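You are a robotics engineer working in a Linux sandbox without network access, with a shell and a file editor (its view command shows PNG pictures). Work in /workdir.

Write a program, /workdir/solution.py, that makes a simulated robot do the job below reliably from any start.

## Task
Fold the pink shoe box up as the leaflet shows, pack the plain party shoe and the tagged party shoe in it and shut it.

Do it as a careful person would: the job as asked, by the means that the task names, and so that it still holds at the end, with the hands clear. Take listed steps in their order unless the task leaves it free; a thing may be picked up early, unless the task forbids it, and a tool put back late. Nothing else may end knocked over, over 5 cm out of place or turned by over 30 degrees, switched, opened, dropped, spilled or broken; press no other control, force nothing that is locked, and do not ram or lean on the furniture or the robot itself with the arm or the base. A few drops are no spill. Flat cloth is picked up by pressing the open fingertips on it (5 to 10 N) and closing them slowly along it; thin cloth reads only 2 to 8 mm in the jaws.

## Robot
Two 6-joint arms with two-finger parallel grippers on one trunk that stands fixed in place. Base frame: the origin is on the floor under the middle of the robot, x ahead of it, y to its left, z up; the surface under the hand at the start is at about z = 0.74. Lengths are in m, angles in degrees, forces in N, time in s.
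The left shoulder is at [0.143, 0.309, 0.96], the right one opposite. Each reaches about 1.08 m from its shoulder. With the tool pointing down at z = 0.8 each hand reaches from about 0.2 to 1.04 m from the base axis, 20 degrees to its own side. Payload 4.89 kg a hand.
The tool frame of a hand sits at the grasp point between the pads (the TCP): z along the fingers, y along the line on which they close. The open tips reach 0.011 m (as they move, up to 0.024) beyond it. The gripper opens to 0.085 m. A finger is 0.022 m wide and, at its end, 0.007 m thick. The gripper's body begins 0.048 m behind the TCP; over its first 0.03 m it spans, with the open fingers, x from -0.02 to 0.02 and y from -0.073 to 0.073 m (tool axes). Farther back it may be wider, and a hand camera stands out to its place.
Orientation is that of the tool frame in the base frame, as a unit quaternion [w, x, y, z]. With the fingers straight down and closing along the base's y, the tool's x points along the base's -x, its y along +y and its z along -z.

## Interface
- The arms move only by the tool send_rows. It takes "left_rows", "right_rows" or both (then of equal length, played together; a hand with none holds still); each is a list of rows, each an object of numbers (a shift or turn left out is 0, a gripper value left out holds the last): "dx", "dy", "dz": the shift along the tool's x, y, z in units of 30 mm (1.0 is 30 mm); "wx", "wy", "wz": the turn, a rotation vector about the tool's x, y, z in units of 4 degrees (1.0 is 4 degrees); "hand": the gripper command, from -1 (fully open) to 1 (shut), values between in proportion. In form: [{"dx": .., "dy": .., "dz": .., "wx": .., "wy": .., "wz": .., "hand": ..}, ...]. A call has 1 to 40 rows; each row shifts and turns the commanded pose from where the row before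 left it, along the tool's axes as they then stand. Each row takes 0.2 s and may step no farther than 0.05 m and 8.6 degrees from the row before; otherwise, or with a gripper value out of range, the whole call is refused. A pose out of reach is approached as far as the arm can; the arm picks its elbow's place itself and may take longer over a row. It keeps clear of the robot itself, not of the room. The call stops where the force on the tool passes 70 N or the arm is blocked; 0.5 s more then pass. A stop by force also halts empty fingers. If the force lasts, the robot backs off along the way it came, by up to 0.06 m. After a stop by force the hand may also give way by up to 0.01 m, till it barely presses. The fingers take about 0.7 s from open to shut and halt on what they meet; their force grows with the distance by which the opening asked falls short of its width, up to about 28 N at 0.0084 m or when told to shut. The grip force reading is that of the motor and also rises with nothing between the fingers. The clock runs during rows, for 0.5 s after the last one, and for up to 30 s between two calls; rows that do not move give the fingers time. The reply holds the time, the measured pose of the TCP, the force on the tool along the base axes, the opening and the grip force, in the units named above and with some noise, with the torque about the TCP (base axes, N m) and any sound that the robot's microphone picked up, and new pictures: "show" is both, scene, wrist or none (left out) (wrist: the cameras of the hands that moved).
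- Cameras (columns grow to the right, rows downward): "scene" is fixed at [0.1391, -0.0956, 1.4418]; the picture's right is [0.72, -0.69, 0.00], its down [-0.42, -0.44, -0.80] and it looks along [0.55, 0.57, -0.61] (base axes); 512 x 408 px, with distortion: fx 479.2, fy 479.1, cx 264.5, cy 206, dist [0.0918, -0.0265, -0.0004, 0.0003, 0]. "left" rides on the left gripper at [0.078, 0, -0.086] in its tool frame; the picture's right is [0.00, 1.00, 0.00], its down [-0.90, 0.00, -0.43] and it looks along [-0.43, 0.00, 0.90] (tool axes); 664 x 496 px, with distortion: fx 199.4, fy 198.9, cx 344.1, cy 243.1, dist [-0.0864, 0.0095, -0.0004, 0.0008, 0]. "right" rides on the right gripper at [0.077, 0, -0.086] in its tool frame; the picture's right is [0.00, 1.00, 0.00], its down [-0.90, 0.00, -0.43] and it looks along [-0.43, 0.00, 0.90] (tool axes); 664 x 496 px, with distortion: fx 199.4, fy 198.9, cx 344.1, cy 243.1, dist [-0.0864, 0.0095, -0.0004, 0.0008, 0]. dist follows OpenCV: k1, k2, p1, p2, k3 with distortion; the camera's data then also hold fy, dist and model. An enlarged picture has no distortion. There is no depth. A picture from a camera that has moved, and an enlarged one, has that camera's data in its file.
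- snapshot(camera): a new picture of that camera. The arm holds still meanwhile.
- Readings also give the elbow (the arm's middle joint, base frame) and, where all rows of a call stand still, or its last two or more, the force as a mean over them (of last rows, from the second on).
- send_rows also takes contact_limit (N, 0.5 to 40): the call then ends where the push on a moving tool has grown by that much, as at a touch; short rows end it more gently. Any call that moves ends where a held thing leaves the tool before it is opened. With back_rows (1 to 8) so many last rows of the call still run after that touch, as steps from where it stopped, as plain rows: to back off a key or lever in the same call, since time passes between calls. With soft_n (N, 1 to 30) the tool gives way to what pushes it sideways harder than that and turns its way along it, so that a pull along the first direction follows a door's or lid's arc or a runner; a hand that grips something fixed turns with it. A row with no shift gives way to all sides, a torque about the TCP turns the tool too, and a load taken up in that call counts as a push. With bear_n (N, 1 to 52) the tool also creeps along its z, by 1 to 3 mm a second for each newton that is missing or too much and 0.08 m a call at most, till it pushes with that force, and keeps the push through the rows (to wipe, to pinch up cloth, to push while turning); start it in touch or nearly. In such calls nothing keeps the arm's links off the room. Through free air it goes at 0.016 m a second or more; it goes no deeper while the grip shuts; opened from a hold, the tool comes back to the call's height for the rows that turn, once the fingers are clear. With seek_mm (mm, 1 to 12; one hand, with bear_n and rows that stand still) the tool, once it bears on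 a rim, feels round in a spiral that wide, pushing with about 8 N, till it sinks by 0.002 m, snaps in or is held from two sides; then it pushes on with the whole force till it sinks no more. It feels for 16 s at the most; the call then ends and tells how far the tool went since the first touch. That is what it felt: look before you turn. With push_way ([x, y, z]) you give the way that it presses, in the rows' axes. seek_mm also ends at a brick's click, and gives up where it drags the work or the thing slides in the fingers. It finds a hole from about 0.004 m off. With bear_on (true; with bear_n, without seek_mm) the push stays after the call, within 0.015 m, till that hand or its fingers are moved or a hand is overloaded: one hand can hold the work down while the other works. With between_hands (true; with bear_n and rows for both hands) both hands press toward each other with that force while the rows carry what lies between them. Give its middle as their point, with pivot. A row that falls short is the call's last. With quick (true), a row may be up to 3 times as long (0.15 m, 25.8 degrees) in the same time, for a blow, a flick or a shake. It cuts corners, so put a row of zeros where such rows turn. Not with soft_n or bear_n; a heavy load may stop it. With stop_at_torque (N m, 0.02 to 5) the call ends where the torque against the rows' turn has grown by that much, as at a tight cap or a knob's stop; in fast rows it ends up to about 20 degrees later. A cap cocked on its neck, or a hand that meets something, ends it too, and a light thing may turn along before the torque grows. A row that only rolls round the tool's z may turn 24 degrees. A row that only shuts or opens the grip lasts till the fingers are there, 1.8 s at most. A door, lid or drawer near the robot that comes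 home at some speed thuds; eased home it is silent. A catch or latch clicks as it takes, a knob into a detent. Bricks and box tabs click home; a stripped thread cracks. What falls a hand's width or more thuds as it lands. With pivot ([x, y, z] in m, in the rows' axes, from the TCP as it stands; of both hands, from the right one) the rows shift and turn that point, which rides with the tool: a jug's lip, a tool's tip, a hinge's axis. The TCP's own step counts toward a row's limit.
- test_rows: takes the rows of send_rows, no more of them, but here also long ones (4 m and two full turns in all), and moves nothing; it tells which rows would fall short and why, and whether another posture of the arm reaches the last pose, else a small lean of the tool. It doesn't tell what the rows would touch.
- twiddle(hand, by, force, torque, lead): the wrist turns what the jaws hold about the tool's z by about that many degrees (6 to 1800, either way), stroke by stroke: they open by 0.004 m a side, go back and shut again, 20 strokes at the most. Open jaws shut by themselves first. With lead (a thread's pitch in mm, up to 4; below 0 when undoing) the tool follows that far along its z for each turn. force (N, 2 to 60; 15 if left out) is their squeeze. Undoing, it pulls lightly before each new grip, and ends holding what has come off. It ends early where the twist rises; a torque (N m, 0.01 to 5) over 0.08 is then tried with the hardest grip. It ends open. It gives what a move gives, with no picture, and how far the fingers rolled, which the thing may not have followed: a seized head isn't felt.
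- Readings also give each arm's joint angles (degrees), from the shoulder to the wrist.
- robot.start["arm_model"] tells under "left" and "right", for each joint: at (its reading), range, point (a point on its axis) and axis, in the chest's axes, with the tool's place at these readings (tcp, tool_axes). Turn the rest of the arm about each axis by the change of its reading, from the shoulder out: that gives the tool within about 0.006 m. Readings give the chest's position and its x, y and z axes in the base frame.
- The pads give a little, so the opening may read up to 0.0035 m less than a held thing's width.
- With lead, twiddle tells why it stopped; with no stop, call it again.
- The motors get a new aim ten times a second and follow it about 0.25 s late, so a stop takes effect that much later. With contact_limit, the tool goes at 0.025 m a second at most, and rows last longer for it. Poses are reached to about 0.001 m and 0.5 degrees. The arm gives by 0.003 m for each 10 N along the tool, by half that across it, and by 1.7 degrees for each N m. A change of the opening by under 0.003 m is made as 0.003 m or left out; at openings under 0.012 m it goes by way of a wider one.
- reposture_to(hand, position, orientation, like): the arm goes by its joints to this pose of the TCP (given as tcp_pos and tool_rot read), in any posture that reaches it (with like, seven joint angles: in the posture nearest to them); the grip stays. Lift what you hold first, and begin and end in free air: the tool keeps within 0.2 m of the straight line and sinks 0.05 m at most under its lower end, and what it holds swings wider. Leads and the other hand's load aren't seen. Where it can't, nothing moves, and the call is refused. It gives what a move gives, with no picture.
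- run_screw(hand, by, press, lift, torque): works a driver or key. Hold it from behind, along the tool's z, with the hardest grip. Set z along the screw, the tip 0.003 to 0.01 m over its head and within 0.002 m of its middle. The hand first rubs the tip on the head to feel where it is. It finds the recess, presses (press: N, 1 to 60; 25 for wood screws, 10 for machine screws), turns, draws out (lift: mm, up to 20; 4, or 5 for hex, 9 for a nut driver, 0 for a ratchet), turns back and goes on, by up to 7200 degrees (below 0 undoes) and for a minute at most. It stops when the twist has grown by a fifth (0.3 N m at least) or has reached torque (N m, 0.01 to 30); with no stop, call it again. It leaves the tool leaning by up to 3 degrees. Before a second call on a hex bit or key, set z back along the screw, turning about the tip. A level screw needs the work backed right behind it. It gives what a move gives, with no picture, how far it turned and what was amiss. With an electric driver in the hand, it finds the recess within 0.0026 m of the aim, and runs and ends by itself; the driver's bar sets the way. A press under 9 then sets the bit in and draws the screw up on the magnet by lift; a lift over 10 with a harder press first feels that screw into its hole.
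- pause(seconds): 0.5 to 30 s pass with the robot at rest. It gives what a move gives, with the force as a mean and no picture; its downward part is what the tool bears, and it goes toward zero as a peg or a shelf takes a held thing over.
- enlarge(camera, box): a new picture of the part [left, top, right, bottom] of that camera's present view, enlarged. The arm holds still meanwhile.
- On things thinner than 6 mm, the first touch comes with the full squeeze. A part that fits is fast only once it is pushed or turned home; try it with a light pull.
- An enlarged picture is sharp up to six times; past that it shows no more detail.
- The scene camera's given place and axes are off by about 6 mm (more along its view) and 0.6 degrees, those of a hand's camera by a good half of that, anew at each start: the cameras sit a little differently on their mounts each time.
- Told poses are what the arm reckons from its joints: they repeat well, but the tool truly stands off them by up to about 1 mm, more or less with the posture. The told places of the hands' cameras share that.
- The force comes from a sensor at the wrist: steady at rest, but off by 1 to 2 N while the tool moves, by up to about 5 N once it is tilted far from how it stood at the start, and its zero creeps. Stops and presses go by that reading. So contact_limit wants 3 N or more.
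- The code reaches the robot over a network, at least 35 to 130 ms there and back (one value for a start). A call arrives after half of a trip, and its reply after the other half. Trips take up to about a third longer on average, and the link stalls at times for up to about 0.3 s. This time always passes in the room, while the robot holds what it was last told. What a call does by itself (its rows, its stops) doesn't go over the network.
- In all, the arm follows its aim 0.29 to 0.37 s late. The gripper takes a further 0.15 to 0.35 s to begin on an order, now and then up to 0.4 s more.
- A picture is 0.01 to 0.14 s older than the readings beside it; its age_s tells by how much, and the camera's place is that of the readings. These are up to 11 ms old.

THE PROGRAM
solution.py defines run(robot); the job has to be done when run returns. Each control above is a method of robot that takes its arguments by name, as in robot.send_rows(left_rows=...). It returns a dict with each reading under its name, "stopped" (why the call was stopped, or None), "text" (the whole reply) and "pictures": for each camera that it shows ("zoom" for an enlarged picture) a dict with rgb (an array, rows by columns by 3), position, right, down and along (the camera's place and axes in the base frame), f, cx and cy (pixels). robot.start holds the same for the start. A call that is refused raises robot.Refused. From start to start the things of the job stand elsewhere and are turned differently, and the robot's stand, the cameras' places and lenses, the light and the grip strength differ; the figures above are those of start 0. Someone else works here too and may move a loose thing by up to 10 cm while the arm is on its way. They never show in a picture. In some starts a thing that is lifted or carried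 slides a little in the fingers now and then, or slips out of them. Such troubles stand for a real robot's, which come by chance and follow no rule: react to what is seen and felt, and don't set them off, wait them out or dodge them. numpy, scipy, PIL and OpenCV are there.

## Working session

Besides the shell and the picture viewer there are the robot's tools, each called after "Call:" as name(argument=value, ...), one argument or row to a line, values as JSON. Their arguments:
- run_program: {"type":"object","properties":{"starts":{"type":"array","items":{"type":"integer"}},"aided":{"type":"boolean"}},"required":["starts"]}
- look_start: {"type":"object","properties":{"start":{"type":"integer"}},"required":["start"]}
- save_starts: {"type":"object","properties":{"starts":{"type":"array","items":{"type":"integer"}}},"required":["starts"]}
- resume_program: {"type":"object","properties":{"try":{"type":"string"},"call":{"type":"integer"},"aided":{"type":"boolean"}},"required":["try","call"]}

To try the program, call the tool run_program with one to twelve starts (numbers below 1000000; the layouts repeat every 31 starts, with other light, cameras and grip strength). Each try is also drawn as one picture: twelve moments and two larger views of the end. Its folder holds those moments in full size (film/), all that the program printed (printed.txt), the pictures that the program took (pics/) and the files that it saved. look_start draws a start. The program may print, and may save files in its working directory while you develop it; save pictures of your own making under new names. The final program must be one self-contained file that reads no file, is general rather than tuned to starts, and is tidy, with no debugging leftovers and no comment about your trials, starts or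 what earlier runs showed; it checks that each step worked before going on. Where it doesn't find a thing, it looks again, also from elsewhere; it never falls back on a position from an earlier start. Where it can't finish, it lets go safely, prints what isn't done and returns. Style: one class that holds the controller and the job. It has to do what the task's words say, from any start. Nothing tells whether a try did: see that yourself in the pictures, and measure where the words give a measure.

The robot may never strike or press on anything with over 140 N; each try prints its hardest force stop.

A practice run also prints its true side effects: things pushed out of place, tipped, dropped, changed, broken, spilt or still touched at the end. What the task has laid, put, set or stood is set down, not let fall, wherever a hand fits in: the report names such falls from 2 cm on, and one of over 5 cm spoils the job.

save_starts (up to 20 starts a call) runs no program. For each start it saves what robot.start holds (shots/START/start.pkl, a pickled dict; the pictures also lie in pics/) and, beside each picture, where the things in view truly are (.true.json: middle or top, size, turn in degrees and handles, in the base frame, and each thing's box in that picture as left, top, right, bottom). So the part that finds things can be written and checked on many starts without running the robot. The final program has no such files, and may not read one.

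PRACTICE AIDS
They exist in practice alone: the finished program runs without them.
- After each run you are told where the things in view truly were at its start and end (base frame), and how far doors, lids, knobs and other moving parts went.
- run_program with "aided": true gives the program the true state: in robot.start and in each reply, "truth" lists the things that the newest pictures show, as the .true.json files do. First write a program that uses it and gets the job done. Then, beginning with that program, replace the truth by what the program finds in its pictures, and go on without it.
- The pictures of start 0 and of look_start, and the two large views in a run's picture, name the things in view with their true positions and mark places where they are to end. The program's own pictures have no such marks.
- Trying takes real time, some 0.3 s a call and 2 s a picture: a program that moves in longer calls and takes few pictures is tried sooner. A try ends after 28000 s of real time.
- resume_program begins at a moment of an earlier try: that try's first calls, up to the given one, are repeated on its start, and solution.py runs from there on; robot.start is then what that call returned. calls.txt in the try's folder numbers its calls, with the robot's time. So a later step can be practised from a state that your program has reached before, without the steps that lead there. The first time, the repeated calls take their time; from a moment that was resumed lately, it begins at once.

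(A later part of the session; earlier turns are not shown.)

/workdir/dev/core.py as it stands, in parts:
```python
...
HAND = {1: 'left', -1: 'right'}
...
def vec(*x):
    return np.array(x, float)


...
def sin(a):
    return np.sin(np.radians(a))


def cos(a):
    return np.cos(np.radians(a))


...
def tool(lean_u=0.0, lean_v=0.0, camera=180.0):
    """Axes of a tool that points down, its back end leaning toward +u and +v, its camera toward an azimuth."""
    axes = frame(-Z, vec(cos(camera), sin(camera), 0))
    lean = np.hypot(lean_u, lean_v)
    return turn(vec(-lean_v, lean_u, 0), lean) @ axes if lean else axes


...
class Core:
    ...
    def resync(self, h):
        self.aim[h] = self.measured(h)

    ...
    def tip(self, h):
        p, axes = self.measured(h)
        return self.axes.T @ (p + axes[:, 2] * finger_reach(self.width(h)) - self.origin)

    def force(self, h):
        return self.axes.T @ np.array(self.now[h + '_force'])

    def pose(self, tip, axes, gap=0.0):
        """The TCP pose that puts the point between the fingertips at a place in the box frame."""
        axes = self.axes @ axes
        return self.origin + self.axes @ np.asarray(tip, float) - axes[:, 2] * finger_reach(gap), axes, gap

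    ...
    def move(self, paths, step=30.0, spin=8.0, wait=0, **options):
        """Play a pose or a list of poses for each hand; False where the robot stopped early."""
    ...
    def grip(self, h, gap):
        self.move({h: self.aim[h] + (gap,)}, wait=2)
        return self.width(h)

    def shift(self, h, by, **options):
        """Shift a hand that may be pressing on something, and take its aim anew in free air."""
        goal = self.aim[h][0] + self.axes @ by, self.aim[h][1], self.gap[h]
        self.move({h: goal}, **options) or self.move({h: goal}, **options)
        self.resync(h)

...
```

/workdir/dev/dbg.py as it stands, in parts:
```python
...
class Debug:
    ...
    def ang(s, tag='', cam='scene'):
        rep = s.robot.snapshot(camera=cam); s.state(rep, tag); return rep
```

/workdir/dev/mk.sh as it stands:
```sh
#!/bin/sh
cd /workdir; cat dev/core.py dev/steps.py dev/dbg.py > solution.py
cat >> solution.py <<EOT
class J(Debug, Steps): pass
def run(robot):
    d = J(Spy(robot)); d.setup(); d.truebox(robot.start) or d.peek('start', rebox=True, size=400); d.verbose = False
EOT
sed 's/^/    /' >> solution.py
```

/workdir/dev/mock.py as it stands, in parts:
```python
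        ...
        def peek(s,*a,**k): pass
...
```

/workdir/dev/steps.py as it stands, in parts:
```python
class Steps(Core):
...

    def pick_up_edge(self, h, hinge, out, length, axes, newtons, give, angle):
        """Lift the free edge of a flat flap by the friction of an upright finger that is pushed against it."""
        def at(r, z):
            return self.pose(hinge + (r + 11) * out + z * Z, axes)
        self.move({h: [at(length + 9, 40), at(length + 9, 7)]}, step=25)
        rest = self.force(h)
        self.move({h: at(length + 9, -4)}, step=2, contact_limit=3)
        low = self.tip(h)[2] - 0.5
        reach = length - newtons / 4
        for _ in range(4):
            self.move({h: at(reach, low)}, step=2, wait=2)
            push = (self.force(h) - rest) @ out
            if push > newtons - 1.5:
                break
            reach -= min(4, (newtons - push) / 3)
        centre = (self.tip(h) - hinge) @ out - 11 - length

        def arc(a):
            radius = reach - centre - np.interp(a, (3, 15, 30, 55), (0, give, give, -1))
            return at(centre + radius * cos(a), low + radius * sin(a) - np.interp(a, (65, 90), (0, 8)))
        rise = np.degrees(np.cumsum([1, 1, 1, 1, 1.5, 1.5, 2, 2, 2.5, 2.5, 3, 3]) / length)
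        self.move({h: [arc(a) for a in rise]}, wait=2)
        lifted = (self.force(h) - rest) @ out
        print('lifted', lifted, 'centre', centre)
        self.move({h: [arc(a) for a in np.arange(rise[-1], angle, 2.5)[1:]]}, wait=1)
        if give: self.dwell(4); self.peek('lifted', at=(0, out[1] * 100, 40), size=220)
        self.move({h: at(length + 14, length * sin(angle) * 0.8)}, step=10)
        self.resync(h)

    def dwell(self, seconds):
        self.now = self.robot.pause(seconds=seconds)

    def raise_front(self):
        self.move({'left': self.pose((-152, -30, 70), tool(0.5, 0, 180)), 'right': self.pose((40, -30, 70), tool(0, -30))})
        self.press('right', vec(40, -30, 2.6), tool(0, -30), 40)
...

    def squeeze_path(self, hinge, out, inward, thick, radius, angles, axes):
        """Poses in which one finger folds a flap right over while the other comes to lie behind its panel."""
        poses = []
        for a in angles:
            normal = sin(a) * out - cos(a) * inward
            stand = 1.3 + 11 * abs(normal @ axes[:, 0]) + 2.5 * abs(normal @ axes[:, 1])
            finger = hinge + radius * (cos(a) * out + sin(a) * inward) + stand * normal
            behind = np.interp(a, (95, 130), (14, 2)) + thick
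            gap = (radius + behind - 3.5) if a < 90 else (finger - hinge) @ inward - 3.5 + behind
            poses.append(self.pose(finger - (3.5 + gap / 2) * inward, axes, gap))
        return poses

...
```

View /workdir/shots/10/pics/000_scene.png

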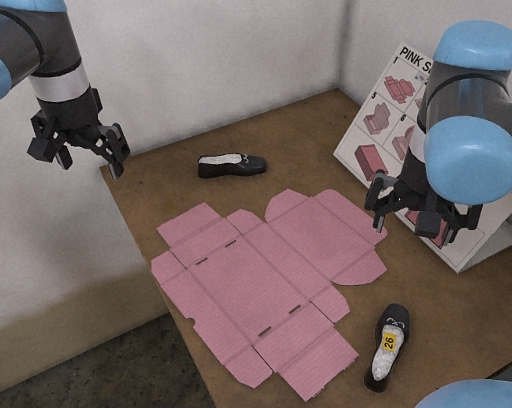

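```bash
cd /workdir; ls pics shots/10/pics runs | head -100; tail -n 40 runs/027_start10/printed.txt; tail -n 25 solution.py; cat dev/sheet.py; cat runs/027_start10/calls.txt | tail -n 45 | cut -c1-150
```

```text
pics:
a.png
fit.png
leaf.png
m_scene.png
rect.png
sheet.png
tops.png

runs:
002_start0
003_start10
004_start10
005_start10
006_start10
007_start10
008_start10
009_start10
010_start10
011_start10
012_start10
013_start10
014_start10
015_start10
016_start10
017_start10
018_start10
019_start10
020_start10
021_start10
022_start10
023_start10
024_start10
025_start10
026_start10
027_start10

shots/10/pics:
000_left.json
000_left.png
000_left.true.json
000_right.json
000_right.png
000_right.true.json
000_scene.json
000_scene.png
000_scene.true.json
[4] pressed |l [ 1.4 45.9 4.8] F[-6. -1.4 33.8] w43.5
   TRUTH ear bent  box [0.8 0.6 1. ] a0.0 t0 BW=88 FW=86 L=1 LBE=-22 LFE=-27 LLW=1 LOW=0 LWT=-1 RBE=-22 RFE=157 ROW=0 RWT=0
   TRUTH ear  box [0.8 0.6 1. ] a0.0 t0 BW=88 FW=86 L=1 LBE=-22 LFE=-27 LOW=0 LWT=-1 RFE=94 RIW=0 RLW=-1 ROW=0 RWT=0
   TRUTH ear bent  box [0.8 0.6 1. ] a0.0 t0 BW=83 FW=86 L=1 LBE=-22 LFE=-27 LOW=0 LWT=-1 RBE=156 RFE=94 RLW=31 ROW=0 RWT=0
   TRUTH ear  box [0.8 0.6 1. ] a0.0 t0 BW=83 FW=86 LBE=-22 LFE=-27 LOW=0 LWT=-1 RBE=93 RFE=94 RIW=0 RLW=31 ROW=0 RWT=0
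[17] |r [ -0.5 -251.1 109.8] F[-0.7 -0. 0.6] w0.0
[18] |r [ -0.6 -258.9 6.6] F[ 0.3 -0.5 0.7] w0.0
[19] |r [ -0.8 -258.7 -0.1] F[-0.4 -0.4 1. ] w0.0 STOP stopped in row 6 (right hand): the force on the tool changed by as much as was asked; the commanded pose now lies on the row's line, as far along as the tool got
[20] |r [ -0.5 -249. -0.1] F[-3.2 -4.5 2.8] w0.0 err[-0.4 -1.6 0.5]
[21] |r [ -0.3 -248.9 -0.1] F[-2.5 -8.7 3.8] w0.0 err[-0.3 -2.8 0.5]
[22] |r [ -0.2 -246.5 20. ] F[ 0.2 -8.1 1.7] w0.0 err[-0.1 -3. -0.7]
lifted 7.577921433742557 centre -0.42914069622435136
[23] |r [ -0.1 -108.8 118.9] F[-0.9 -0.5 0.4] w0.0
   TRUTH lifted  box [0.8 0.6 1. ] a0.0 t0 BW=83 FW=86 L=1 LBE=-22 LFE=-27 LLW=1 LOW=0 LWT=-1 RBE=93 RFE=94 RLW=31 ROW=1
[27] |r [ -0. -263.6 103. ] F[-0.3 -0.1 0.5] w0.0
   TRUTH rest  box [0.8 0.6 1. ] a0.0 t0 BW=83 FW=86 L=1 LBE=-22 LFE=-27 LLW=1 LOW=0 LWT=-1 RBE=93 RFE=94 RIW=-1 RWT=-1
[29] |r [ 0.9 -252.6 89.3] F[-0. -0.1 0.3] w0.0
[30] |r [ 0.3 -116.1 110.6] F[-0.1 -0.3 0. ] w0.0
   TRUTH up  box [0.8 0.6 1. ] a0.0 t0 BW=83 FW=86 L=1 LBE=-22 LFE=-27 LOW=0 LWT=-1 RBE=93 RFE=94 RLW=31 ROW=1 RWT=-1
[32] |r [ 0.4 -142.7 111.4] F[-0.1 0.1 0. ] w63.6
[33] |r [ -0.1 -93.6 67.9] F[-0.4 -0.5 0.8] w63.6 err[-0.1 -1.5 -0.5]
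   TRUTH level  box [1.6 1.1 1. ] a0.0 t0 BW=83 FW=86 L=1 LBE=-22 LFE=-27 LOW=0 LWT=-1 RBE=93 RFE=94 RLW=31 ROW=1 RWT=-1
[35] |r [ 0. -93.6 33. ] F[-0. -0.3 0.7] w37.9
   TRUTH 140  box [1.6 1.1 1. ] a0.0 t0 BW=83 FW=86 LBE=-22 LFE=-27 LOW=0 LWT=-1 RBE=93 RFE=94 RIW=-1 RLW=31 ROW=1 RWT=-1
[37] |r [ -0.1 -104.3 20.5] F[-0. 0.4 0.5] w17.2
[38] |r [ -0.2 -105.6 20. ] F[-0.5 0.3 0.7] w3.2
   TRUTH squeezed  box [1.6 1.1 1. ] a0.0 t0 BW=83 FW=85 LBE=-22 LFE=-27 LOW=0 LWT=-1 RBE=88 RFE=88 RIW=-1 RLW=31 ROW=1 RWT=-1
[40] |r [ -0.1 -105.9 19.7] F[ 0.7 -0.5 0.4] w30.0
[41] |r [ -12.3 -105.9 110.3] F[ 0. -0.4 0.4] w30.0
   TRUTH done  box [1.6 1.1 1. ] a0.0 t0 BW=83 FW=85 L=1 LBE=-22 LFE=-27 LOW=0 LWT=-1 RBE=88 RFE=88 RLW=31 ROW=1 RWT=-1
    def save(s, pic, tag):
        im = np.ascontiguousarray(pic['rgb'][:, :, ::-1]); cv2.putText(im, f'{s.robot.n} {tag}', (5, 18), 0, 0.6, (0, 255, 255), 2)
        cv2.imwrite(f'v_{s.robot.n:03d}.png', im)
    def peek(s, tag='', cam='scene', at=(0, 0, 40), size=200, rebox=False):
        if cam == 'scene':
            if s.scene is None: s.scene = s.robot.snapshot(camera='scene')['pictures']['scene']
            c = s.scene; P = s.origin + s.axes @ vec(*at); m = project(c, P); r = size * c['f'] / np.linalg.norm(P - 1000 * np.array(c['position']))
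            b = [max(0, m[0] - r), max(0, m[1] - r * .8), min(511, m[0] + r), min(407, m[1] + r * .8)]
            rep = s.robot.enlarge(camera='scene', box=[int(x) for x in b]); pic = rep['pictures']['zoom']
        else:
            rep = s.robot.snapshot(camera=cam); pic = rep['pictures'][cam]
        s.state(rep, tag); s.save(pic, tag)
        if rebox: s.truebox(rep)
        return rep
    def ang(s, tag='', cam='scene'):
        rep = s.robot.snapshot(camera=cam); s.state(rep, tag); return rep
class J(Debug, Steps): pass
def run(robot):
    d = J(Spy(robot)); d.setup(); d.truebox(robot.start) or d.peek('start', rebox=True, size=400); d.verbose = False
    d.move({'right': d.pose((0,-230,160),tool(0,-25,180))})
    d.hold_base(1)
    for e in (-1, 1):
        d.fold_ear(-1, e); d.ang('ear')
    d.verbose = True
    d.fold_side(-1)
import sys,glob,cv2,numpy as np,os
d=sys.argv[1] if len(sys.argv)>1 and sys.argv[1]!='-' else max(glob.glob('/workdir/runs/*'),key=lambda p:int(os.path.basename(p).split('_')[0]))
fs=sorted(glob.glob(d+'/**/v_*.png',recursive=True))
if len(sys.argv)>2: fs=eval('fs['+sys.argv[2]+']')
print(d,len(fs))
if fs:
    n=len(fs); cols=2 if n<=4 else 3 if n<=9 else 4
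    W={2:640,3:512,4:440}[cols]; Hh=int(W*.8)
    ims=[cv2.resize(cv2.imread(f),(W,Hh),interpolation=cv2.INTER_AREA) for f in fs]
    ims=[np.clip(255*(i/255.)**0.75,0,255).astype(np.uint8) for i in ims]
    ims+=[ims[0]*0]*(-n%cols)
    cv2.imwrite('/workdir/pics/sheet.png',np.vstack([np.hstack(ims[i:i+cols]) for i in range(0,len(ims),cols)]))
if len(sys.argv)<=2: print(open(d+'/printed.txt').read())
44 136.0 s send_rows
45 137.6 s send_rows
46 137.7 s enlarge
47 139.2 s send_rows
48 141.1 s send_rows
49 142.8 s send_rows
50 146.0 s send_rows
51 148.9 s send_rows
52 154.0 s send_rows
53 164.6 s pause
54 164.7 s snapshot
55 168.4 s send_rows
56 168.5 s snapshot
57 171.9 s send_rows
58 177.1 s send_rows
59 187.7 s pause
60 187.8 s snapshot
61 191.5 s send_rows
62 191.6 s snapshot
63 194.7 s send_rows
64 196.4 s send_rows
65 198.3 s send_rows
66 200.6 s send_rows
67 201.9 s send_rows
68 205.4 s send_rows
69 213.1 s send_rows
70 217.7 s pause
71 217.8 s snapshot
72 217.9 s enlarge
73 221.9 s send_rows
74 222.0 s enlarge
75 225.2 s send_rows
76 230.8 s send_rows
77 230.8 s enlarge
78 232.8 s send_rows
79 237.1 s send_rows
80 237.2 s enlarge
81 239.9 s send_rows
82 240.0 s enlarge
83 241.9 s send_rows
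84 244.0 s send_rows
85 244.1 s enlarge
86 246.1 s send_rows
87 247.6 s send_rows
88 247.7 s enlarge
```

```bash
cd /workdir; python3 - <<'EOF'
s=open('dev/steps.py').read()
a=s.index("    def pick_up_edge"); b=s.index("    def dwell")
s=s[:a]+'''    def pick_up_edge(self, h, hinge, out, length, axes, newtons, give, angle):
        """Lift the free edge of a flat flap by the friction of an upright finger that is pushed against it."""
        def at(r, z):
            return self.pose(hinge + (r + 11) * out + z * Z, axes)
        self.move({h: [at(length + 9, 40), at(length + 9, 7)]}, step=25)
        rest = self.force(h)
        self.move({h: at(length + 9, -4)}, step=2, contact_limit=3)
        low = self.tip(h)[2] - 0.5
        reach = length - newtons / 4
        for _ in range(4):
            self.move({h: at(reach, low)}, step=2, wait=2)
            push = (self.force(h) - rest) @ out
            if push > newtons - 1.5:
                break
            reach -= min(4, (newtons - push) / 3)
        centre = (self.tip(h) - hinge) @ out - 11 - length

        def arc(a):
            radius = reach - centre - give * np.interp(a, (3, 15, 40, 80, 105), (0, 0.5, 1, 1, 2.2))
            return at(centre + radius * cos(a), low + radius * sin(a))
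        rise = np.degrees(np.cumsum([1, 1, 1, 1, 1.5, 1.5, 2, 2, 2.5, 2.5, 3, 3]) / length)
        self.move({h: [arc(a) for a in rise]}, wait=2)
        lifted = (self.force(h) - rest) @ out
        print('lifted', lifted, 'centre', centre)
        if give:
            for a0, a1 in ((rise[-1], 30), (30, 55), (55, 80), (80, angle)):
                self.move({h: [arc(a) for a in np.linspace(a0, a1, 10)[1:]]}, wait=1); self.ang()
            self.dwell(4); self.peek('lifted', at=(0, out[1] * 100, 40), size=220)
        else:
            self.move({h: [arc(a) for a in np.arange(rise[-1], angle, 2.5)[1:]]}, wait=1)
        self.move({h: at(length + 14, length * sin(angle) * 0.8)}, step=10)
        self.resync(h)

'''+s[b:]
a=s.index("    def squeeze_path")
s=s[:a]+'''    def roll_path(self, side):
        """Poses in which one finger stands a side wall up and rolls it over while the other comes to lie behind it."""
        out, poses = side * V, []

        def add(r, z, facing, lean, gap=None, behind=0):
            axes = tool(-8, side * lean)
            across = cos(lean) * out - sin(lean) * Z
            normal = sin(facing) * out - cos(facing) * Z
            finger = (108.3 + r) * out + z * Z + normal * (1.3 + 11 * abs(normal @ axes[:, 0]) + 2.5 * abs(normal @ across))
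            if gap is None:
                gap = (109.6 + behind - finger @ out) / cos(lean) - 3.5
            poses.append(self.pose(finger + (3.5 + gap / 2) * across, axes, gap))
        for a in range(30, 91, 10):
            add(102 * cos(a) - 3, 102 * sin(a) + 1.3, a, np.interp(a, (30, 90), (40, 20)), np.interp(a, (50, 90), (0, 55)))
        for a in range(10, 171, 10):
            radius = np.interp(a, (90, 160), (38, 46))
            add(-5.3 - radius * sin(a), 65.5 + radius * cos(a), 90 + a, np.interp(a, (90, 150), (20, 0)),
                55 if a < 90 else None, np.interp(a, (90, 130), (9, 1)))
        return poses

    def fold_side(self, side):
        h, out = HAND[side], side * V
        hinge, lift, axes = vec(0, side * 108.3, 0), tool(0, 0, 270), tool(-8, 0, 180)
        self.move({h: self.pose((0, side * 250, 110), lift)})
        self.pick_up_edge(h, hinge, out, 130, lift, 9, 6, 106)
        self.peek('rest', at=(0, side * 100, 40), size=220)
        path = self.roll_path(side)
        self.move({h: [self.pose((0, side * 255, 90), path and self.axes.T @ path[0][1]), path[0]]})
        self.move({h: path[1:7]}, step=10)
        self.peek('up', at=(0, side * 100, 40), size=220)
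        self.move({h: path[7:16]}, step=5)
        self.peek('level', at=(0, side * 100, 40), size=220)
        self.move({h: path[16:21]}, step=4)
        self.peek('140', at=(0, side * 100, 40), size=220)
        self.move({h: path[21:]}, step=3)
        self.move({h: self.pose((0, side * 105, 20), axes)}, wait=6)
        self.peek('squeezed', at=(0, side * 100, 40), size=220)
        self.move({h: self.pose((0, side * 105, 20), axes, 30)}, wait=3)
        self.move({h: self.pose((-12, side * 105, 110), axes, 30)})
        self.peek('done', at=(0, side * 100, 40), size=220)
'''
open('dev/steps.py','w').write(s)
EOF
dev/mk.sh <<'EOF'
d.verbose = True
d.fold_side(-1)
EOF
```

```text
(no output)
```

Call:
resume_program(
  try="027_start10",
  call=62,
  aided=true,
)

```text
start 10: the program ran to its end; ended at 251 s after 31 calls; force stops 0; side effects: shoebox is still touched; picture: runs/028_start10/film.png
truly, at the start (base frame, m): pink shoe box middle [0.659, -0.012, 0.741], turned -126.0 degrees; plain party shoe middle [0.974, 0.12, 0.76], turned -64.0 degrees; pink shoe box inside top [0.663, -0.014, 0.743], turned -126.0 degrees; tagged party shoe middle [0.6, -0.288, 0.76], turned -12.0 degrees; pink shoe box left front ear middle [0.657, 0.157, 0.741], turned to -0.0 degrees (shut 90.0, open 0.0); pink shoe box right back ear middle [0.661, -0.18, 0.741], turned to 0.0 degrees (shut 90.0, open 0.0); pink shoe box right lid wing middle [0.753, -0.227, 0.741], turned to 0.0 degrees (shut 90.0, open 0.0); pink shoe box left inner wall middle [0.781, 0.159, 0.741], turned to 0.0 degrees (shut 90.0, open 0.0); pink shoe box left wall top middle [0.761, 0.131, 0.741], turned to 0.0 degrees (shut 90.0, open 0.0); pink shoe box right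 inner wall middle [0.538, -0.182, 0.741], turned to 0.0 degrees (shut 90.0, open 0.0); pink shoe box right wall top middle [0.558, -0.154, 0.741], turned to 0.0 degrees (shut 90.0, open 0.0); pink shoe box left outer wall middle [0.741, 0.102, 0.741], turned to 0.0 degrees (shut 90.0, open 0.0); pink shoe box right outer wall middle [0.578, -0.126, 0.741], turned to 0.0 degrees (shut 90.0, open 0.0); pink shoe box front wall middle [0.578, 0.047, 0.741], turned to 0.0 degrees (shut 90.0, open 0.0); pink shoe box back wall middle [0.741, -0.07, 0.741], turned to -0.0 degrees (shut 90.0, open 0.0); pink shoe box lid middle [0.822, -0.128, 0.741], turned to -0.0 degrees (shut 90.0, open 0.0)
truly, at the end (base frame, m): pink shoe box middle [0.663, -0.011, 0.741], turned -125.0 degrees; plain party shoe middle [0.974, 0.12, 0.76], turned -64.0 degrees; pink shoe box inside top [0.666, -0.013, 0.743], turned -125.0 degrees; tagged party shoe middle [0.6, -0.288, 0.76], turned -12.0 degrees; pink shoe box right inner wall middle [0.599, -0.101, 0.811], turned to 71.7 degrees (shut 90.0, open 0.0); pink shoe box right wall top middle [0.582, -0.125, 0.799], turned to 33.2 degrees (shut 90.0, open 0.0); pink shoe box right lid wing middle [0.658, -0.136, 0.876], turned to 69.1 degrees (shut 90.0, open 0.0); pink shoe box front wall middle [0.604, 0.031, 0.773], turned to 85.4 degrees (shut 90.0, open 0.0); pink shoe box back wall middle [0.723, -0.053, 0.773], turned to 81.5 degrees (shut 90.0, open 0.0); pink shoe box left outer wall middle [0.744, 0.103, 0.742], turned to 0.1 degrees (shut 90.0, open 0.0); pink shoe box right front ear middle [0.569, -0.073, 0.774], turned to 89.7 degrees (shut 90.0, open 0.0); pink shoe box right outer wall middle [0.591, -0.112, 0.769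], turned to 59.4 degrees (shut 90.0, open 0.0); pink shoe box left back ear middle [0.809, 0.049, 0.77], turned to -21.4 degrees (shut 90.0, open 0.0); pink shoe box left front ear middle [0.67, 0.147, 0.771], turned to -27.2 degrees (shut 90.0, open 0.0); pink shoe box left wall top middle [0.764, 0.132, 0.742], turned to -0.6 degrees (shut 90.0, open 0.0); pink shoe box lid middle [0.736, -0.063, 0.87], turned to -1.4 degrees (shut 90.0, open 0.0)
truly, parts that move: pink shoe box left front ear turns from 90 (shut) to 0 (open) degrees: -0 at the start, -27.2 to -0 on the way, -27.2 at the end; pink shoe box right back ear turns from 90 (shut) to 0 (open) degrees: 0 at the start, -21.9 to 156 on the way, 87.6 at the end; pink shoe box right lid wing turns from 90 (shut) to 0 (open) degrees: 0 at the start, -1 to 132 on the way, 69.1 at the end; pink shoe box left inner wall turns from 90 (shut) to 0 (open) degrees: 0 at the start, 0 to 0.6 on the way, 0.5 at the end; pink shoe box left wall top turns from 90 (shut) to 0 (open) degrees: 0 at the start, -0.6 to 0 on the way, -0.6 at the end; pink shoe box right inner wall turns from 90 (shut) to 0 (open) degrees: 0 at the start, 0 to 119.5 on the way, 71.7 at the end; pink shoe box right wall top turns from 90 (shut) to 0 (open) degrees: 0 at the start, 0 to 62.1 on the way, 33.2 at the end; pink shoe box left outer wall turns from 90 (shut) to 0 (open) degrees: 0 at the start, 0 to 0.1 on the way, 0.1 at the end
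ped in row 6 (right hand): the force on the tool changed by as much as was asked; the commanded pose now lies on the row's line, as far along as the tool got
[4] |r [ -0.3 -249.5 -0.1] F[-1.4 -7. 3. ] w0.0 err[-0.3 -2.4 0.6]
[5] |r [ -0.2 -249.5 -0. ] F[-3.4 -9. 3.7] w0.0 err[-0.2 -3.3 0.7]
[6] |r [ -0.1 -246.2 20.1] F[ -0.2 -10.4 1.9] w0.0 err[-0. -3.3 -0.2]
lifted 9.683329193448895 centre 0.23428019187076643
[7] |r [ 0. -226.5 59.9] F[-0.4 -4.3 0.8] w0.0 err[ 0. -1.5 -0.3]
   TRUTH   box [0. 0. 1.] a0.0 t0 BW=83 FW=86 LBE=-22 LFE=-27 LOW=0 LWT=-1 RBE=93 RFE=94 RIW=15 RLW=31 ROW=8 RWT=26
[9] |r [ -0.2 -189.7 98.5] F[ 0. -2.3 0.3] w0.0
   TRUTH   box [0. 0. 1.] a0.0 t0 BW=83 FW=86 LBE=-22 LFE=-27 LOW=0 LWT=-1 RBE=93 RFE=94 RIW=15 RLW=31 ROW=31 RWT=32
[11] |r [ 0.3 -141.5 118.7] F[-0.2 -3.9 0.8] w0.0
   TRUTH   box [0. 0. 1.] a0.0 t0 BW=78 FW=86 LBE=-22 LFE=-27 LOW=0 LWT=-1 RBE=93 RFE=94 RIW=14 RLW=52 ROW=58 RWT=31
[13] |r [ -0. -88.7 110. ] F[ 1. -3.1 3. ] w0.0 err[ 0. -0.5 1.7]
   TRUTH   box [0. 0. 1.] a0.0 t0 BW=78 FW=86 LBE=-22 LFE=-27 LOW=0 LWT=-1 RBE=93 RFE=94 RIW=15 RLW=132 ROW=80 RWT=39
   TRUTH lifted  box [0.8 0.6 1. ] a0.0 t0 BW=78 FW=86 LBE=-22 LFE=-27 LOW=0 LWT=-1 RBE=93 RFE=94 RIW=15 RLW=132 ROW=80 RWT=39
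[17] |r [ 0.4 -262.9 99.8] F[-0.3 0. 0.3] w0.0
   TRUTH rest  box [0.8 0.6 1. ] a0.0 t0 BW=78 FW=86 L=-2 LBE=-22 LFE=-27 LIW=0 LLW=1 LOW=0 LWT=-1 RFE=94 RIW=4 RWT=20
[19] |r [ -0.1 -199.2 46. ] F[ 1. -1.8 -1. ] w0.0
[20] |r [ -0.7 -139.6 92.6] F[ 0.7 -3.2 1.4] w55.6 err[-0.5 -1.2 -0.2]
   TRUTH up  box [0.8 0.6 1. ] a0.0 t0 BW=78 FW=86 LBE=-22 LFE=-27 LOW=0 LWT=-1 RBE=93 RFE=94 RIW=7 RLW=94 ROW=78 RWT=27
[22] |r [ -0.5 -93.6 60.2] F[-0. -1.5 5.7] w53.6 err[-0.4 -0.3 1.4]
   TRUTH level  box [0.8 0.6 1. ] a0.0 t0 BW=79 FW=85 LBE=-21 LFE=-27 LOW=0 LWT=-1 RBE=99 RFE=102 RIW=27 RLW=78 ROW=91 RWT=62
[24] |r [ -1.1 -92.6 34.6] F[0.2 0.5 3.6] w35.6
   TRUTH 140  box [0.8 0.6 1. ] a0.0 t0 BW=80 FW=85 LBE=-21 LFE=-27 LOW=0 LWT=-1 RBE=89 RFE=93 RIW=94 RLW=78 ROW=88 RWT=47
[26] |r [ -0.7 -100.5 25.8] F[-2.5 4. 11.3] w17.6 err[-0.7 1.9 4.9]
[27] |r [ -1. -104.1 22.5] F[1.5 2.6 7.1] w9.2 err[-1.2 0.9 2.7]
   TRUTH squeezed  box [0.8 0.6 1. ] a0.0 t0 BW=83 FW=85 LBE=-21 LFE=-27 LOW=0 LWT=-1 RBE=90 RFE=90 RIW=120 RLW=73 ROW=90 RWT=60
[29] |r [ -0.6 -105.6 20. ] F[-2. 1.1 1.4] w30.0
[30] |r [ -12.5 -105.5 109.5] F[ 0.3 -0.2 0. ] w30.0
   TRUTH done  box [0.8 0.6 1. ] a0.0 t0 BW=82 FW=85 LBE=-21 LFE=-27 LOW=0 LWT=-1 RBE=88 RFE=90 RIW=72 RLW=69 ROW=59 RWT=33
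```

```bash
cd /workdir; python3 dev/sheet.py - : ; head -n 24 $(ls -d runs/* | tail -1)/printed.txt | cut -c1-200
```

```text
/workdir/runs/028_start10 7
[1] |r [ -0.5 -250.3 110.9] F[-1.1 0.3 0.1] w0.0
[2] |r [ -0.7 -259.2 7.6] F[-0.1 -0.7 0.7] w0.0
[3] |r [ -0.6 -258.5 -0.2] F[-0.6 -0.7 2.8] w0.0 STOP stopped in row 6 (right hand): the force on the tool changed by as much as was asked; the commanded pose now lies on the row's line, as far along 
[4] |r [ -0.3 -249.5 -0.1] F[-1.4 -7. 3. ] w0.0 err[-0.3 -2.4 0.6]
[5] |r [ -0.2 -249.5 -0. ] F[-3.4 -9. 3.7] w0.0 err[-0.2 -3.3 0.7]
[6] |r [ -0.1 -246.2 20.1] F[ -0.2 -10.4 1.9] w0.0 err[-0. -3.3 -0.2]
lifted 9.683329193448895 centre 0.23428019187076643
[7] |r [ 0. -226.5 59.9] F[-0.4 -4.3 0.8] w0.0 err[ 0. -1.5 -0.3]
   TRUTH   box [0. 0. 1.] a0.0 t0 BW=83 FW=86 LBE=-22 LFE=-27 LOW=0 LWT=-1 RBE=93 RFE=94 RIW=15 RLW=31 ROW=8 RWT=26
[9] |r [ -0.2 -189.7 98.5] F[ 0. -2.3 0.3] w0.0
   TRUTH   box [0. 0. 1.] a0.0 t0 BW=83 FW=86 LBE=-22 LFE=-27 LOW=0 LWT=-1 RBE=93 RFE=94 RIW=15 RLW=31 ROW=31 RWT=32
[11] |r [ 0.3 -141.5 118.7] F[-0.2 -3.9 0.8] w0.0
   TRUTH   box [0. 0. 1.] a0.0 t0 BW=78 FW=86 LBE=-22 LFE=-27 LOW=0 LWT=-1 RBE=93 RFE=94 RIW=14 RLW=52 ROW=58 RWT=31
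[13] |r [ -0. -88.7 110. ] F[ 1. -3.1 3. ] w0.0 err[ 0. -0.5 1.7]
   TRUTH   box [0. 0. 1.] a0.0 t0 BW=78 FW=86 LBE=-22 LFE=-27 LOW=0 LWT=-1 RBE=93 RFE=94 RIW=15 RLW=132 ROW=80 RWT=39
   TRUTH lifted  box [0.8 0.6 1. ] a0.0 t0 BW=78 FW=86 LBE=-22 LFE=-27 LOW=0 LWT=-1 RBE=93 RFE=94 RIW=15 RLW=132 ROW=80 RWT=39
[17] |r [ 0.4 -262.9 99.8] F[-0.3 0. 0.3] w0.0
   TRUTH rest  box [0.8 0.6 1. ] a0.0 t0 BW=78 FW=86 L=-2 LBE=-22 LFE=-27 LIW=0 LLW=1 LOW=0 LWT=-1 RFE=94 RIW=4 RWT=20
[19] |r [ -0.1 -199.2 46. ] F[ 1. -1.8 -1. ] w0.0
[20] |r [ -0.7 -139.6 92.6] F[ 0.7 -3.2 1.4] w55.6 err[-0.5 -1.2 -0.2]
   TRUTH up  box [0.8 0.6 1. ] a0.0 t0 BW=78 FW=86 LBE=-22 LFE=-27 LOW=0 LWT=-1 RBE=93 RFE=94 RIW=7 RLW=94 ROW=78 RWT=27
[22] |r [ -0.5 -93.6 60.2] F[-0. -1.5 5.7] w53.6 err[-0.4 -0.3 1.4]
   TRUTH level  box [0.8 0.6 1. ] a0.0 t0 BW=79 FW=85 LBE=-21 LFE=-27 LOW=0 LWT=-1 RBE=99 RFE=102 RIW=27 RLW=78 ROW=91 RWT=62
[24] |r [ -1.1 -92.6 34.6] F[0.2 0.5 3.6] w35.6
```

View /workdir/pics/sheet.png

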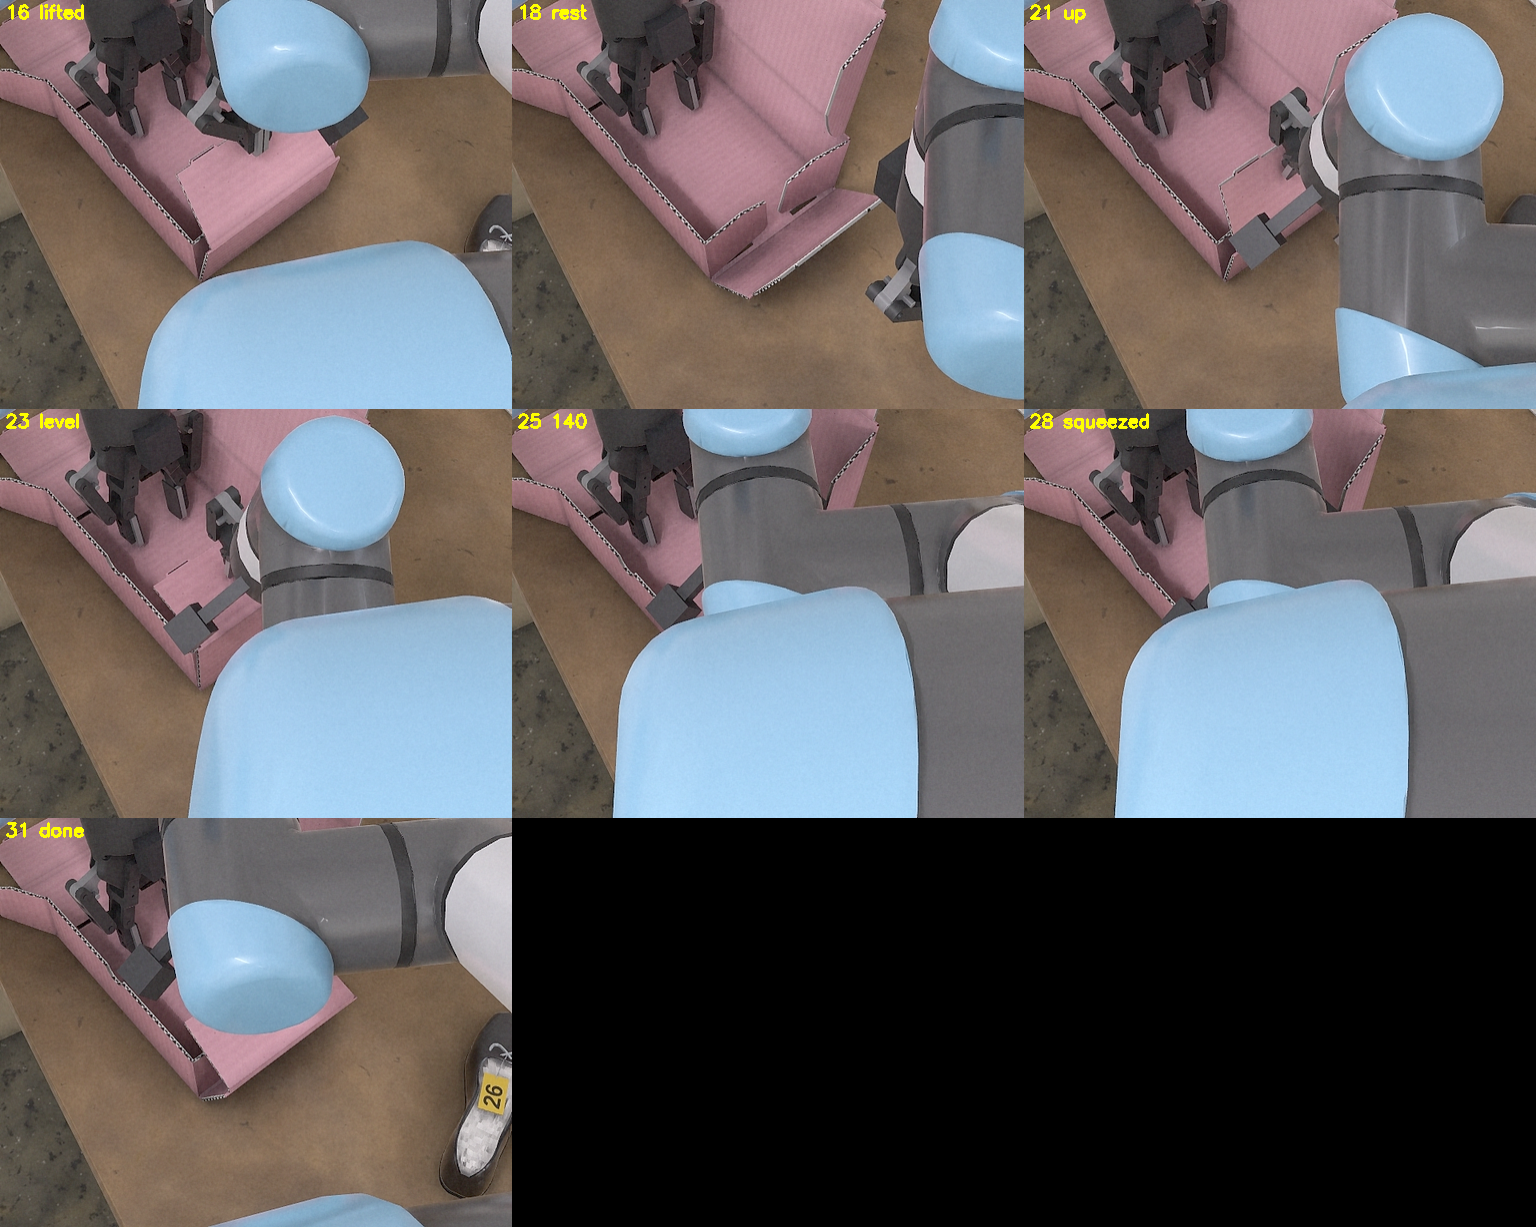

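```bash
cd /workdir; dev/mk.sh <<'EOF'
d.verbose = True
h='right'; axes=tool(-8,0,180)
d.gap[h]=0
for z in (19,16,13,10):
    d.move({h: d.pose((0,-105,z),axes)}, step=1, wait=3); d.ang()
    print(d.now['text'][-300:].replace('\n',' | ')) if 'lick' in d.now['text'] else 0
    if d.force(h)[2]>35: break
d.grip(h,30)
d.ang()
d.shift(h, vec(-10,-30,100))
d.shift(h, vec(0,-150,0))
d.peek('done', at=(0, -100, 40), size=150)
EOF
```

```text
(no output)
```

Call:
resume_program(
  try="028_start10",
  call=89,
  aided=true,
)

```text
start 10: the program ran to its end; ended at 261 s after 14 calls; force stops 0; side effects: shoebox is still touched; picture: runs/029_start10/film.png
truly, at the start (base frame, m): pink shoe box middle [0.659, -0.012, 0.741], turned -126.0 degrees; plain party shoe middle [0.974, 0.12, 0.76], turned -64.0 degrees; pink shoe box inside top [0.663, -0.014, 0.743], turned -126.0 degrees; tagged party shoe middle [0.6, -0.288, 0.76], turned -12.0 degrees; pink shoe box left front ear middle [0.657, 0.157, 0.741], turned to -0.0 degrees (shut 90.0, open 0.0); pink shoe box right back ear middle [0.661, -0.18, 0.741], turned to 0.0 degrees (shut 90.0, open 0.0); pink shoe box right lid wing middle [0.753, -0.227, 0.741], turned to 0.0 degrees (shut 90.0, open 0.0); pink shoe box left inner wall middle [0.781, 0.159, 0.741], turned to 0.0 degrees (shut 90.0, open 0.0); pink shoe box left wall top middle [0.761, 0.131, 0.741], turned to 0.0 degrees (shut 90.0, open 0.0); pink shoe box right inner wall middle [0.538, -0.182, 0.741], turned to 0.0 degrees (shut 90.0, open 0.0); pink shoe box right wall top middle [0.558, -0.154, 0.741], turned to 0.0 degrees (shut 90.0, open 0.0); pink shoe box left outer wall middle [0.741, 0.102, 0.741],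 turned to 0.0 degrees (shut 90.0, open 0.0); pink shoe box right outer wall middle [0.578, -0.126, 0.741], turned to 0.0 degrees (shut 90.0, open 0.0); pink shoe box front wall middle [0.578, 0.047, 0.741], turned to 0.0 degrees (shut 90.0, open 0.0); pink shoe box back wall middle [0.741, -0.07, 0.741], turned to -0.0 degrees (shut 90.0, open 0.0); pink shoe box lid middle [0.822, -0.128, 0.741], turned to -0.0 degrees (shut 90.0, open 0.0)
truly, at the end (base frame, m): pink shoe box middle [0.66, -0.015, 0.741], turned -126.0 degrees; plain party shoe middle [0.974, 0.12, 0.76], turned -64.0 degrees; pink shoe box inside top [0.664, -0.017, 0.743], turned -126.0 degrees; tagged party shoe middle [0.6, -0.288, 0.76], turned -12.0 degrees; pink shoe box left outer wall middle [0.742, 0.099, 0.742], turned to 0.6 degrees (shut 90.0, open 0.0); pink shoe box front wall middle [0.602, 0.027, 0.773], turned to 85.4 degrees (shut 90.0, open 0.0); pink shoe box back wall middle [0.72, -0.057, 0.773], turned to 82.5 degrees (shut 90.0, open 0.0); pink shoe box left back ear middle [0.807, 0.045, 0.77], turned to -21.4 degrees (shut 90.0, open 0.0); pink shoe box left front ear middle [0.668, 0.143, 0.771], turned to -27.2 degrees (shut 90.0, open 0.0); pink shoe box left wall top middle [0.762, 0.128, 0.742], turned to -0.5 degrees (shut 90.0, open 0.0); pink shoe box lid middle [0.731, -0.065, 0.871], turned to -0.7 degrees (shut 90.0, open 0.0); pink shoe box left lid wing middle [0.801, 0.033, 0.873], turned to 0.9 degrees (shut 90.0, open 0.0); pink shoe box left inner wall middle [0.782, 0.156, 0.742], turned to 0.5 degrees (shut 90.0, open 0.0); pink shoe box right wall top middle [0.577, -0.131, 0.798], turned to 32.3 degrees (shut 90.0, open 0.0); pink shoe box right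 front ear middle [0.566, -0.077, 0.774], turned to 89.6 degrees (shut 90.0, open 0.0); pink shoe box right back ear middle [0.633, -0.125, 0.776], turned to 87.7 degrees (shut 90.0, open 0.0)
truly, parts that move: pink shoe box left front ear turns from 90 (shut) to 0 (open) degrees: -0 at the start, -27.2 to -0 on the way, -27.2 at the end; pink shoe box right back ear turns from 90 (shut) to 0 (open) degrees: 0 at the start, 0 to 98.7 on the way, 87.7 at the end; pink shoe box right lid wing turns from 90 (shut) to 0 (open) degrees: 0 at the start, 0 to 132 on the way, 69.2 at the end; pink shoe box left inner wall turns from 90 (shut) to 0 (open) degrees: 0 at the start, 0 to 0.5 on the way, 0.5 at the end; pink shoe box left wall top turns from 90 (shut) to 0 (open) degrees: 0 at the start, -0.6 to 0 on the way, -0.5 at the end; pink shoe box right inner wall turns from 90 (shut) to 0 (open) degrees: 0 at the start, 0 to 119.5 on the way, 75.9 at the end; pink shoe box right wall top turns from 90 (shut) to 0 (open) degrees: 0 at the start, 0 to 62.1 on the way, 32.3 at the end; pink shoe box left outer wall turns from 90 (shut) to 0 (open) degrees: 0 at the start, 0 to 0.6 on the way, 0.6 at the end
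[1] |r [ -1.8 -104.6 22.5] F[-5.4 1.8 17.8] w9.2 err[-1.9 0.4 3.7]
   TRUTH   box [0. 0. 1.] a0.0 t0 BW=83 FW=85 LBE=-21 LFE=-27 LOW=0 LWT=-1 RBE=90 RFE=90 RIW=119 RLW=73 ROW=90 RWT=60
[3] |r [ -1.7 -104.7 22.5] F[-6.4 0.4 21.2] w9.2 err[-1.9 0.3 6.7]
   TRUTH   box [0. 0. 1.] a0.0 t0 BW=83 FW=85 LBE=-21 LFE=-27 LOW=0 LWT=-1 RBE=90 RFE=90 RIW=119 RLW=73 ROW=90 RWT=60
[5] |r [ -1.7 -104.6 22.5] F[-6.7 -2.4 30.1] w9.2 err[-1.8 0.4 9.7]
   TRUTH   box [0. 0. 1.] a0.0 t0 BW=83 FW=85 LBE=-21 LFE=-27 LOW=0 LWT=-1 RBE=90 RFE=90 RIW=119 RLW=72 ROW=90 RWT=61
[7] |r [ -1.5 -104.6 22.4] F[-7.5 -3.8 35.6] w9.2 err[-1.7 0.4 12.6]
   TRUTH   box [0. 0. 1.] a0.0 t0 BW=83 FW=85 LBE=-21 LFE=-27 LOW=0 LWT=-1 RBE=90 RFE=90 RIW=119 RLW=72 ROW=90 RWT=61
[9] |r [ -1.5 -103.8 22.9] F[-0.7 0.5 1.8] w30.0 err[-1.6 1.2 12.4]
   TRUTH   box [0. 0. 1.] a0.0 t0 BW=83 FW=85 LBE=-21 LFE=-27 LOW=0 LWT=-1 RBE=90 RFE=90 RIW=111 RLW=73 ROW=90 RWT=53
[11] |r [ -8.6 -137.1 107. ] F[-0.4 -0.5 -0.2] w30.0 err[ 1.6 -2. -3.5]
[12] |r [ -8.1 -286.9 107.2] F[0.3 0.3 0.6] w30.0
   TRUTH done  box [-0.2 -5.   1. ] a-1.0 t0 BW=82 FW=85 L=-1 LBE=-21 LFE=-27 LIW=0 LLW=1 LOW=1 LWT=-0 RBE=88 RFE=90 RWT=32
```

```bash
cd /workdir; dev/mk.sh <<'EOF'
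d.verbose = True
h='right'
d.move({h: d.pose((0,-105,26),tool(-8,0),13)}, wait=2); d.ang()
axes=tool(-32,0,180)
d.move({h: d.pose((28,-105,30),axes,13)}, step=4); d.ang()
d.move({h: d.pose((28,-105,30),axes,9)}, wait=2); d.ang()
for z in (25,20,16,12,8,4,0,-4):
    d.move({h: d.pose((28,-105,z),axes,9)}, step=1, wait=2); d.ang()
    if d.force(h)[2]>45: break
d.peek('pressed', at=(0, -100, 40), size=150)
d.grip(h,0); d.ang()
d.grip(h,25)
d.ang()
d.shift(h, vec(-30,0,100))
d.shift(h, vec(0,-170,0))
d.peek('done', at=(0, -100, 40), size=150)
EOF
```

```text
(no output)
```

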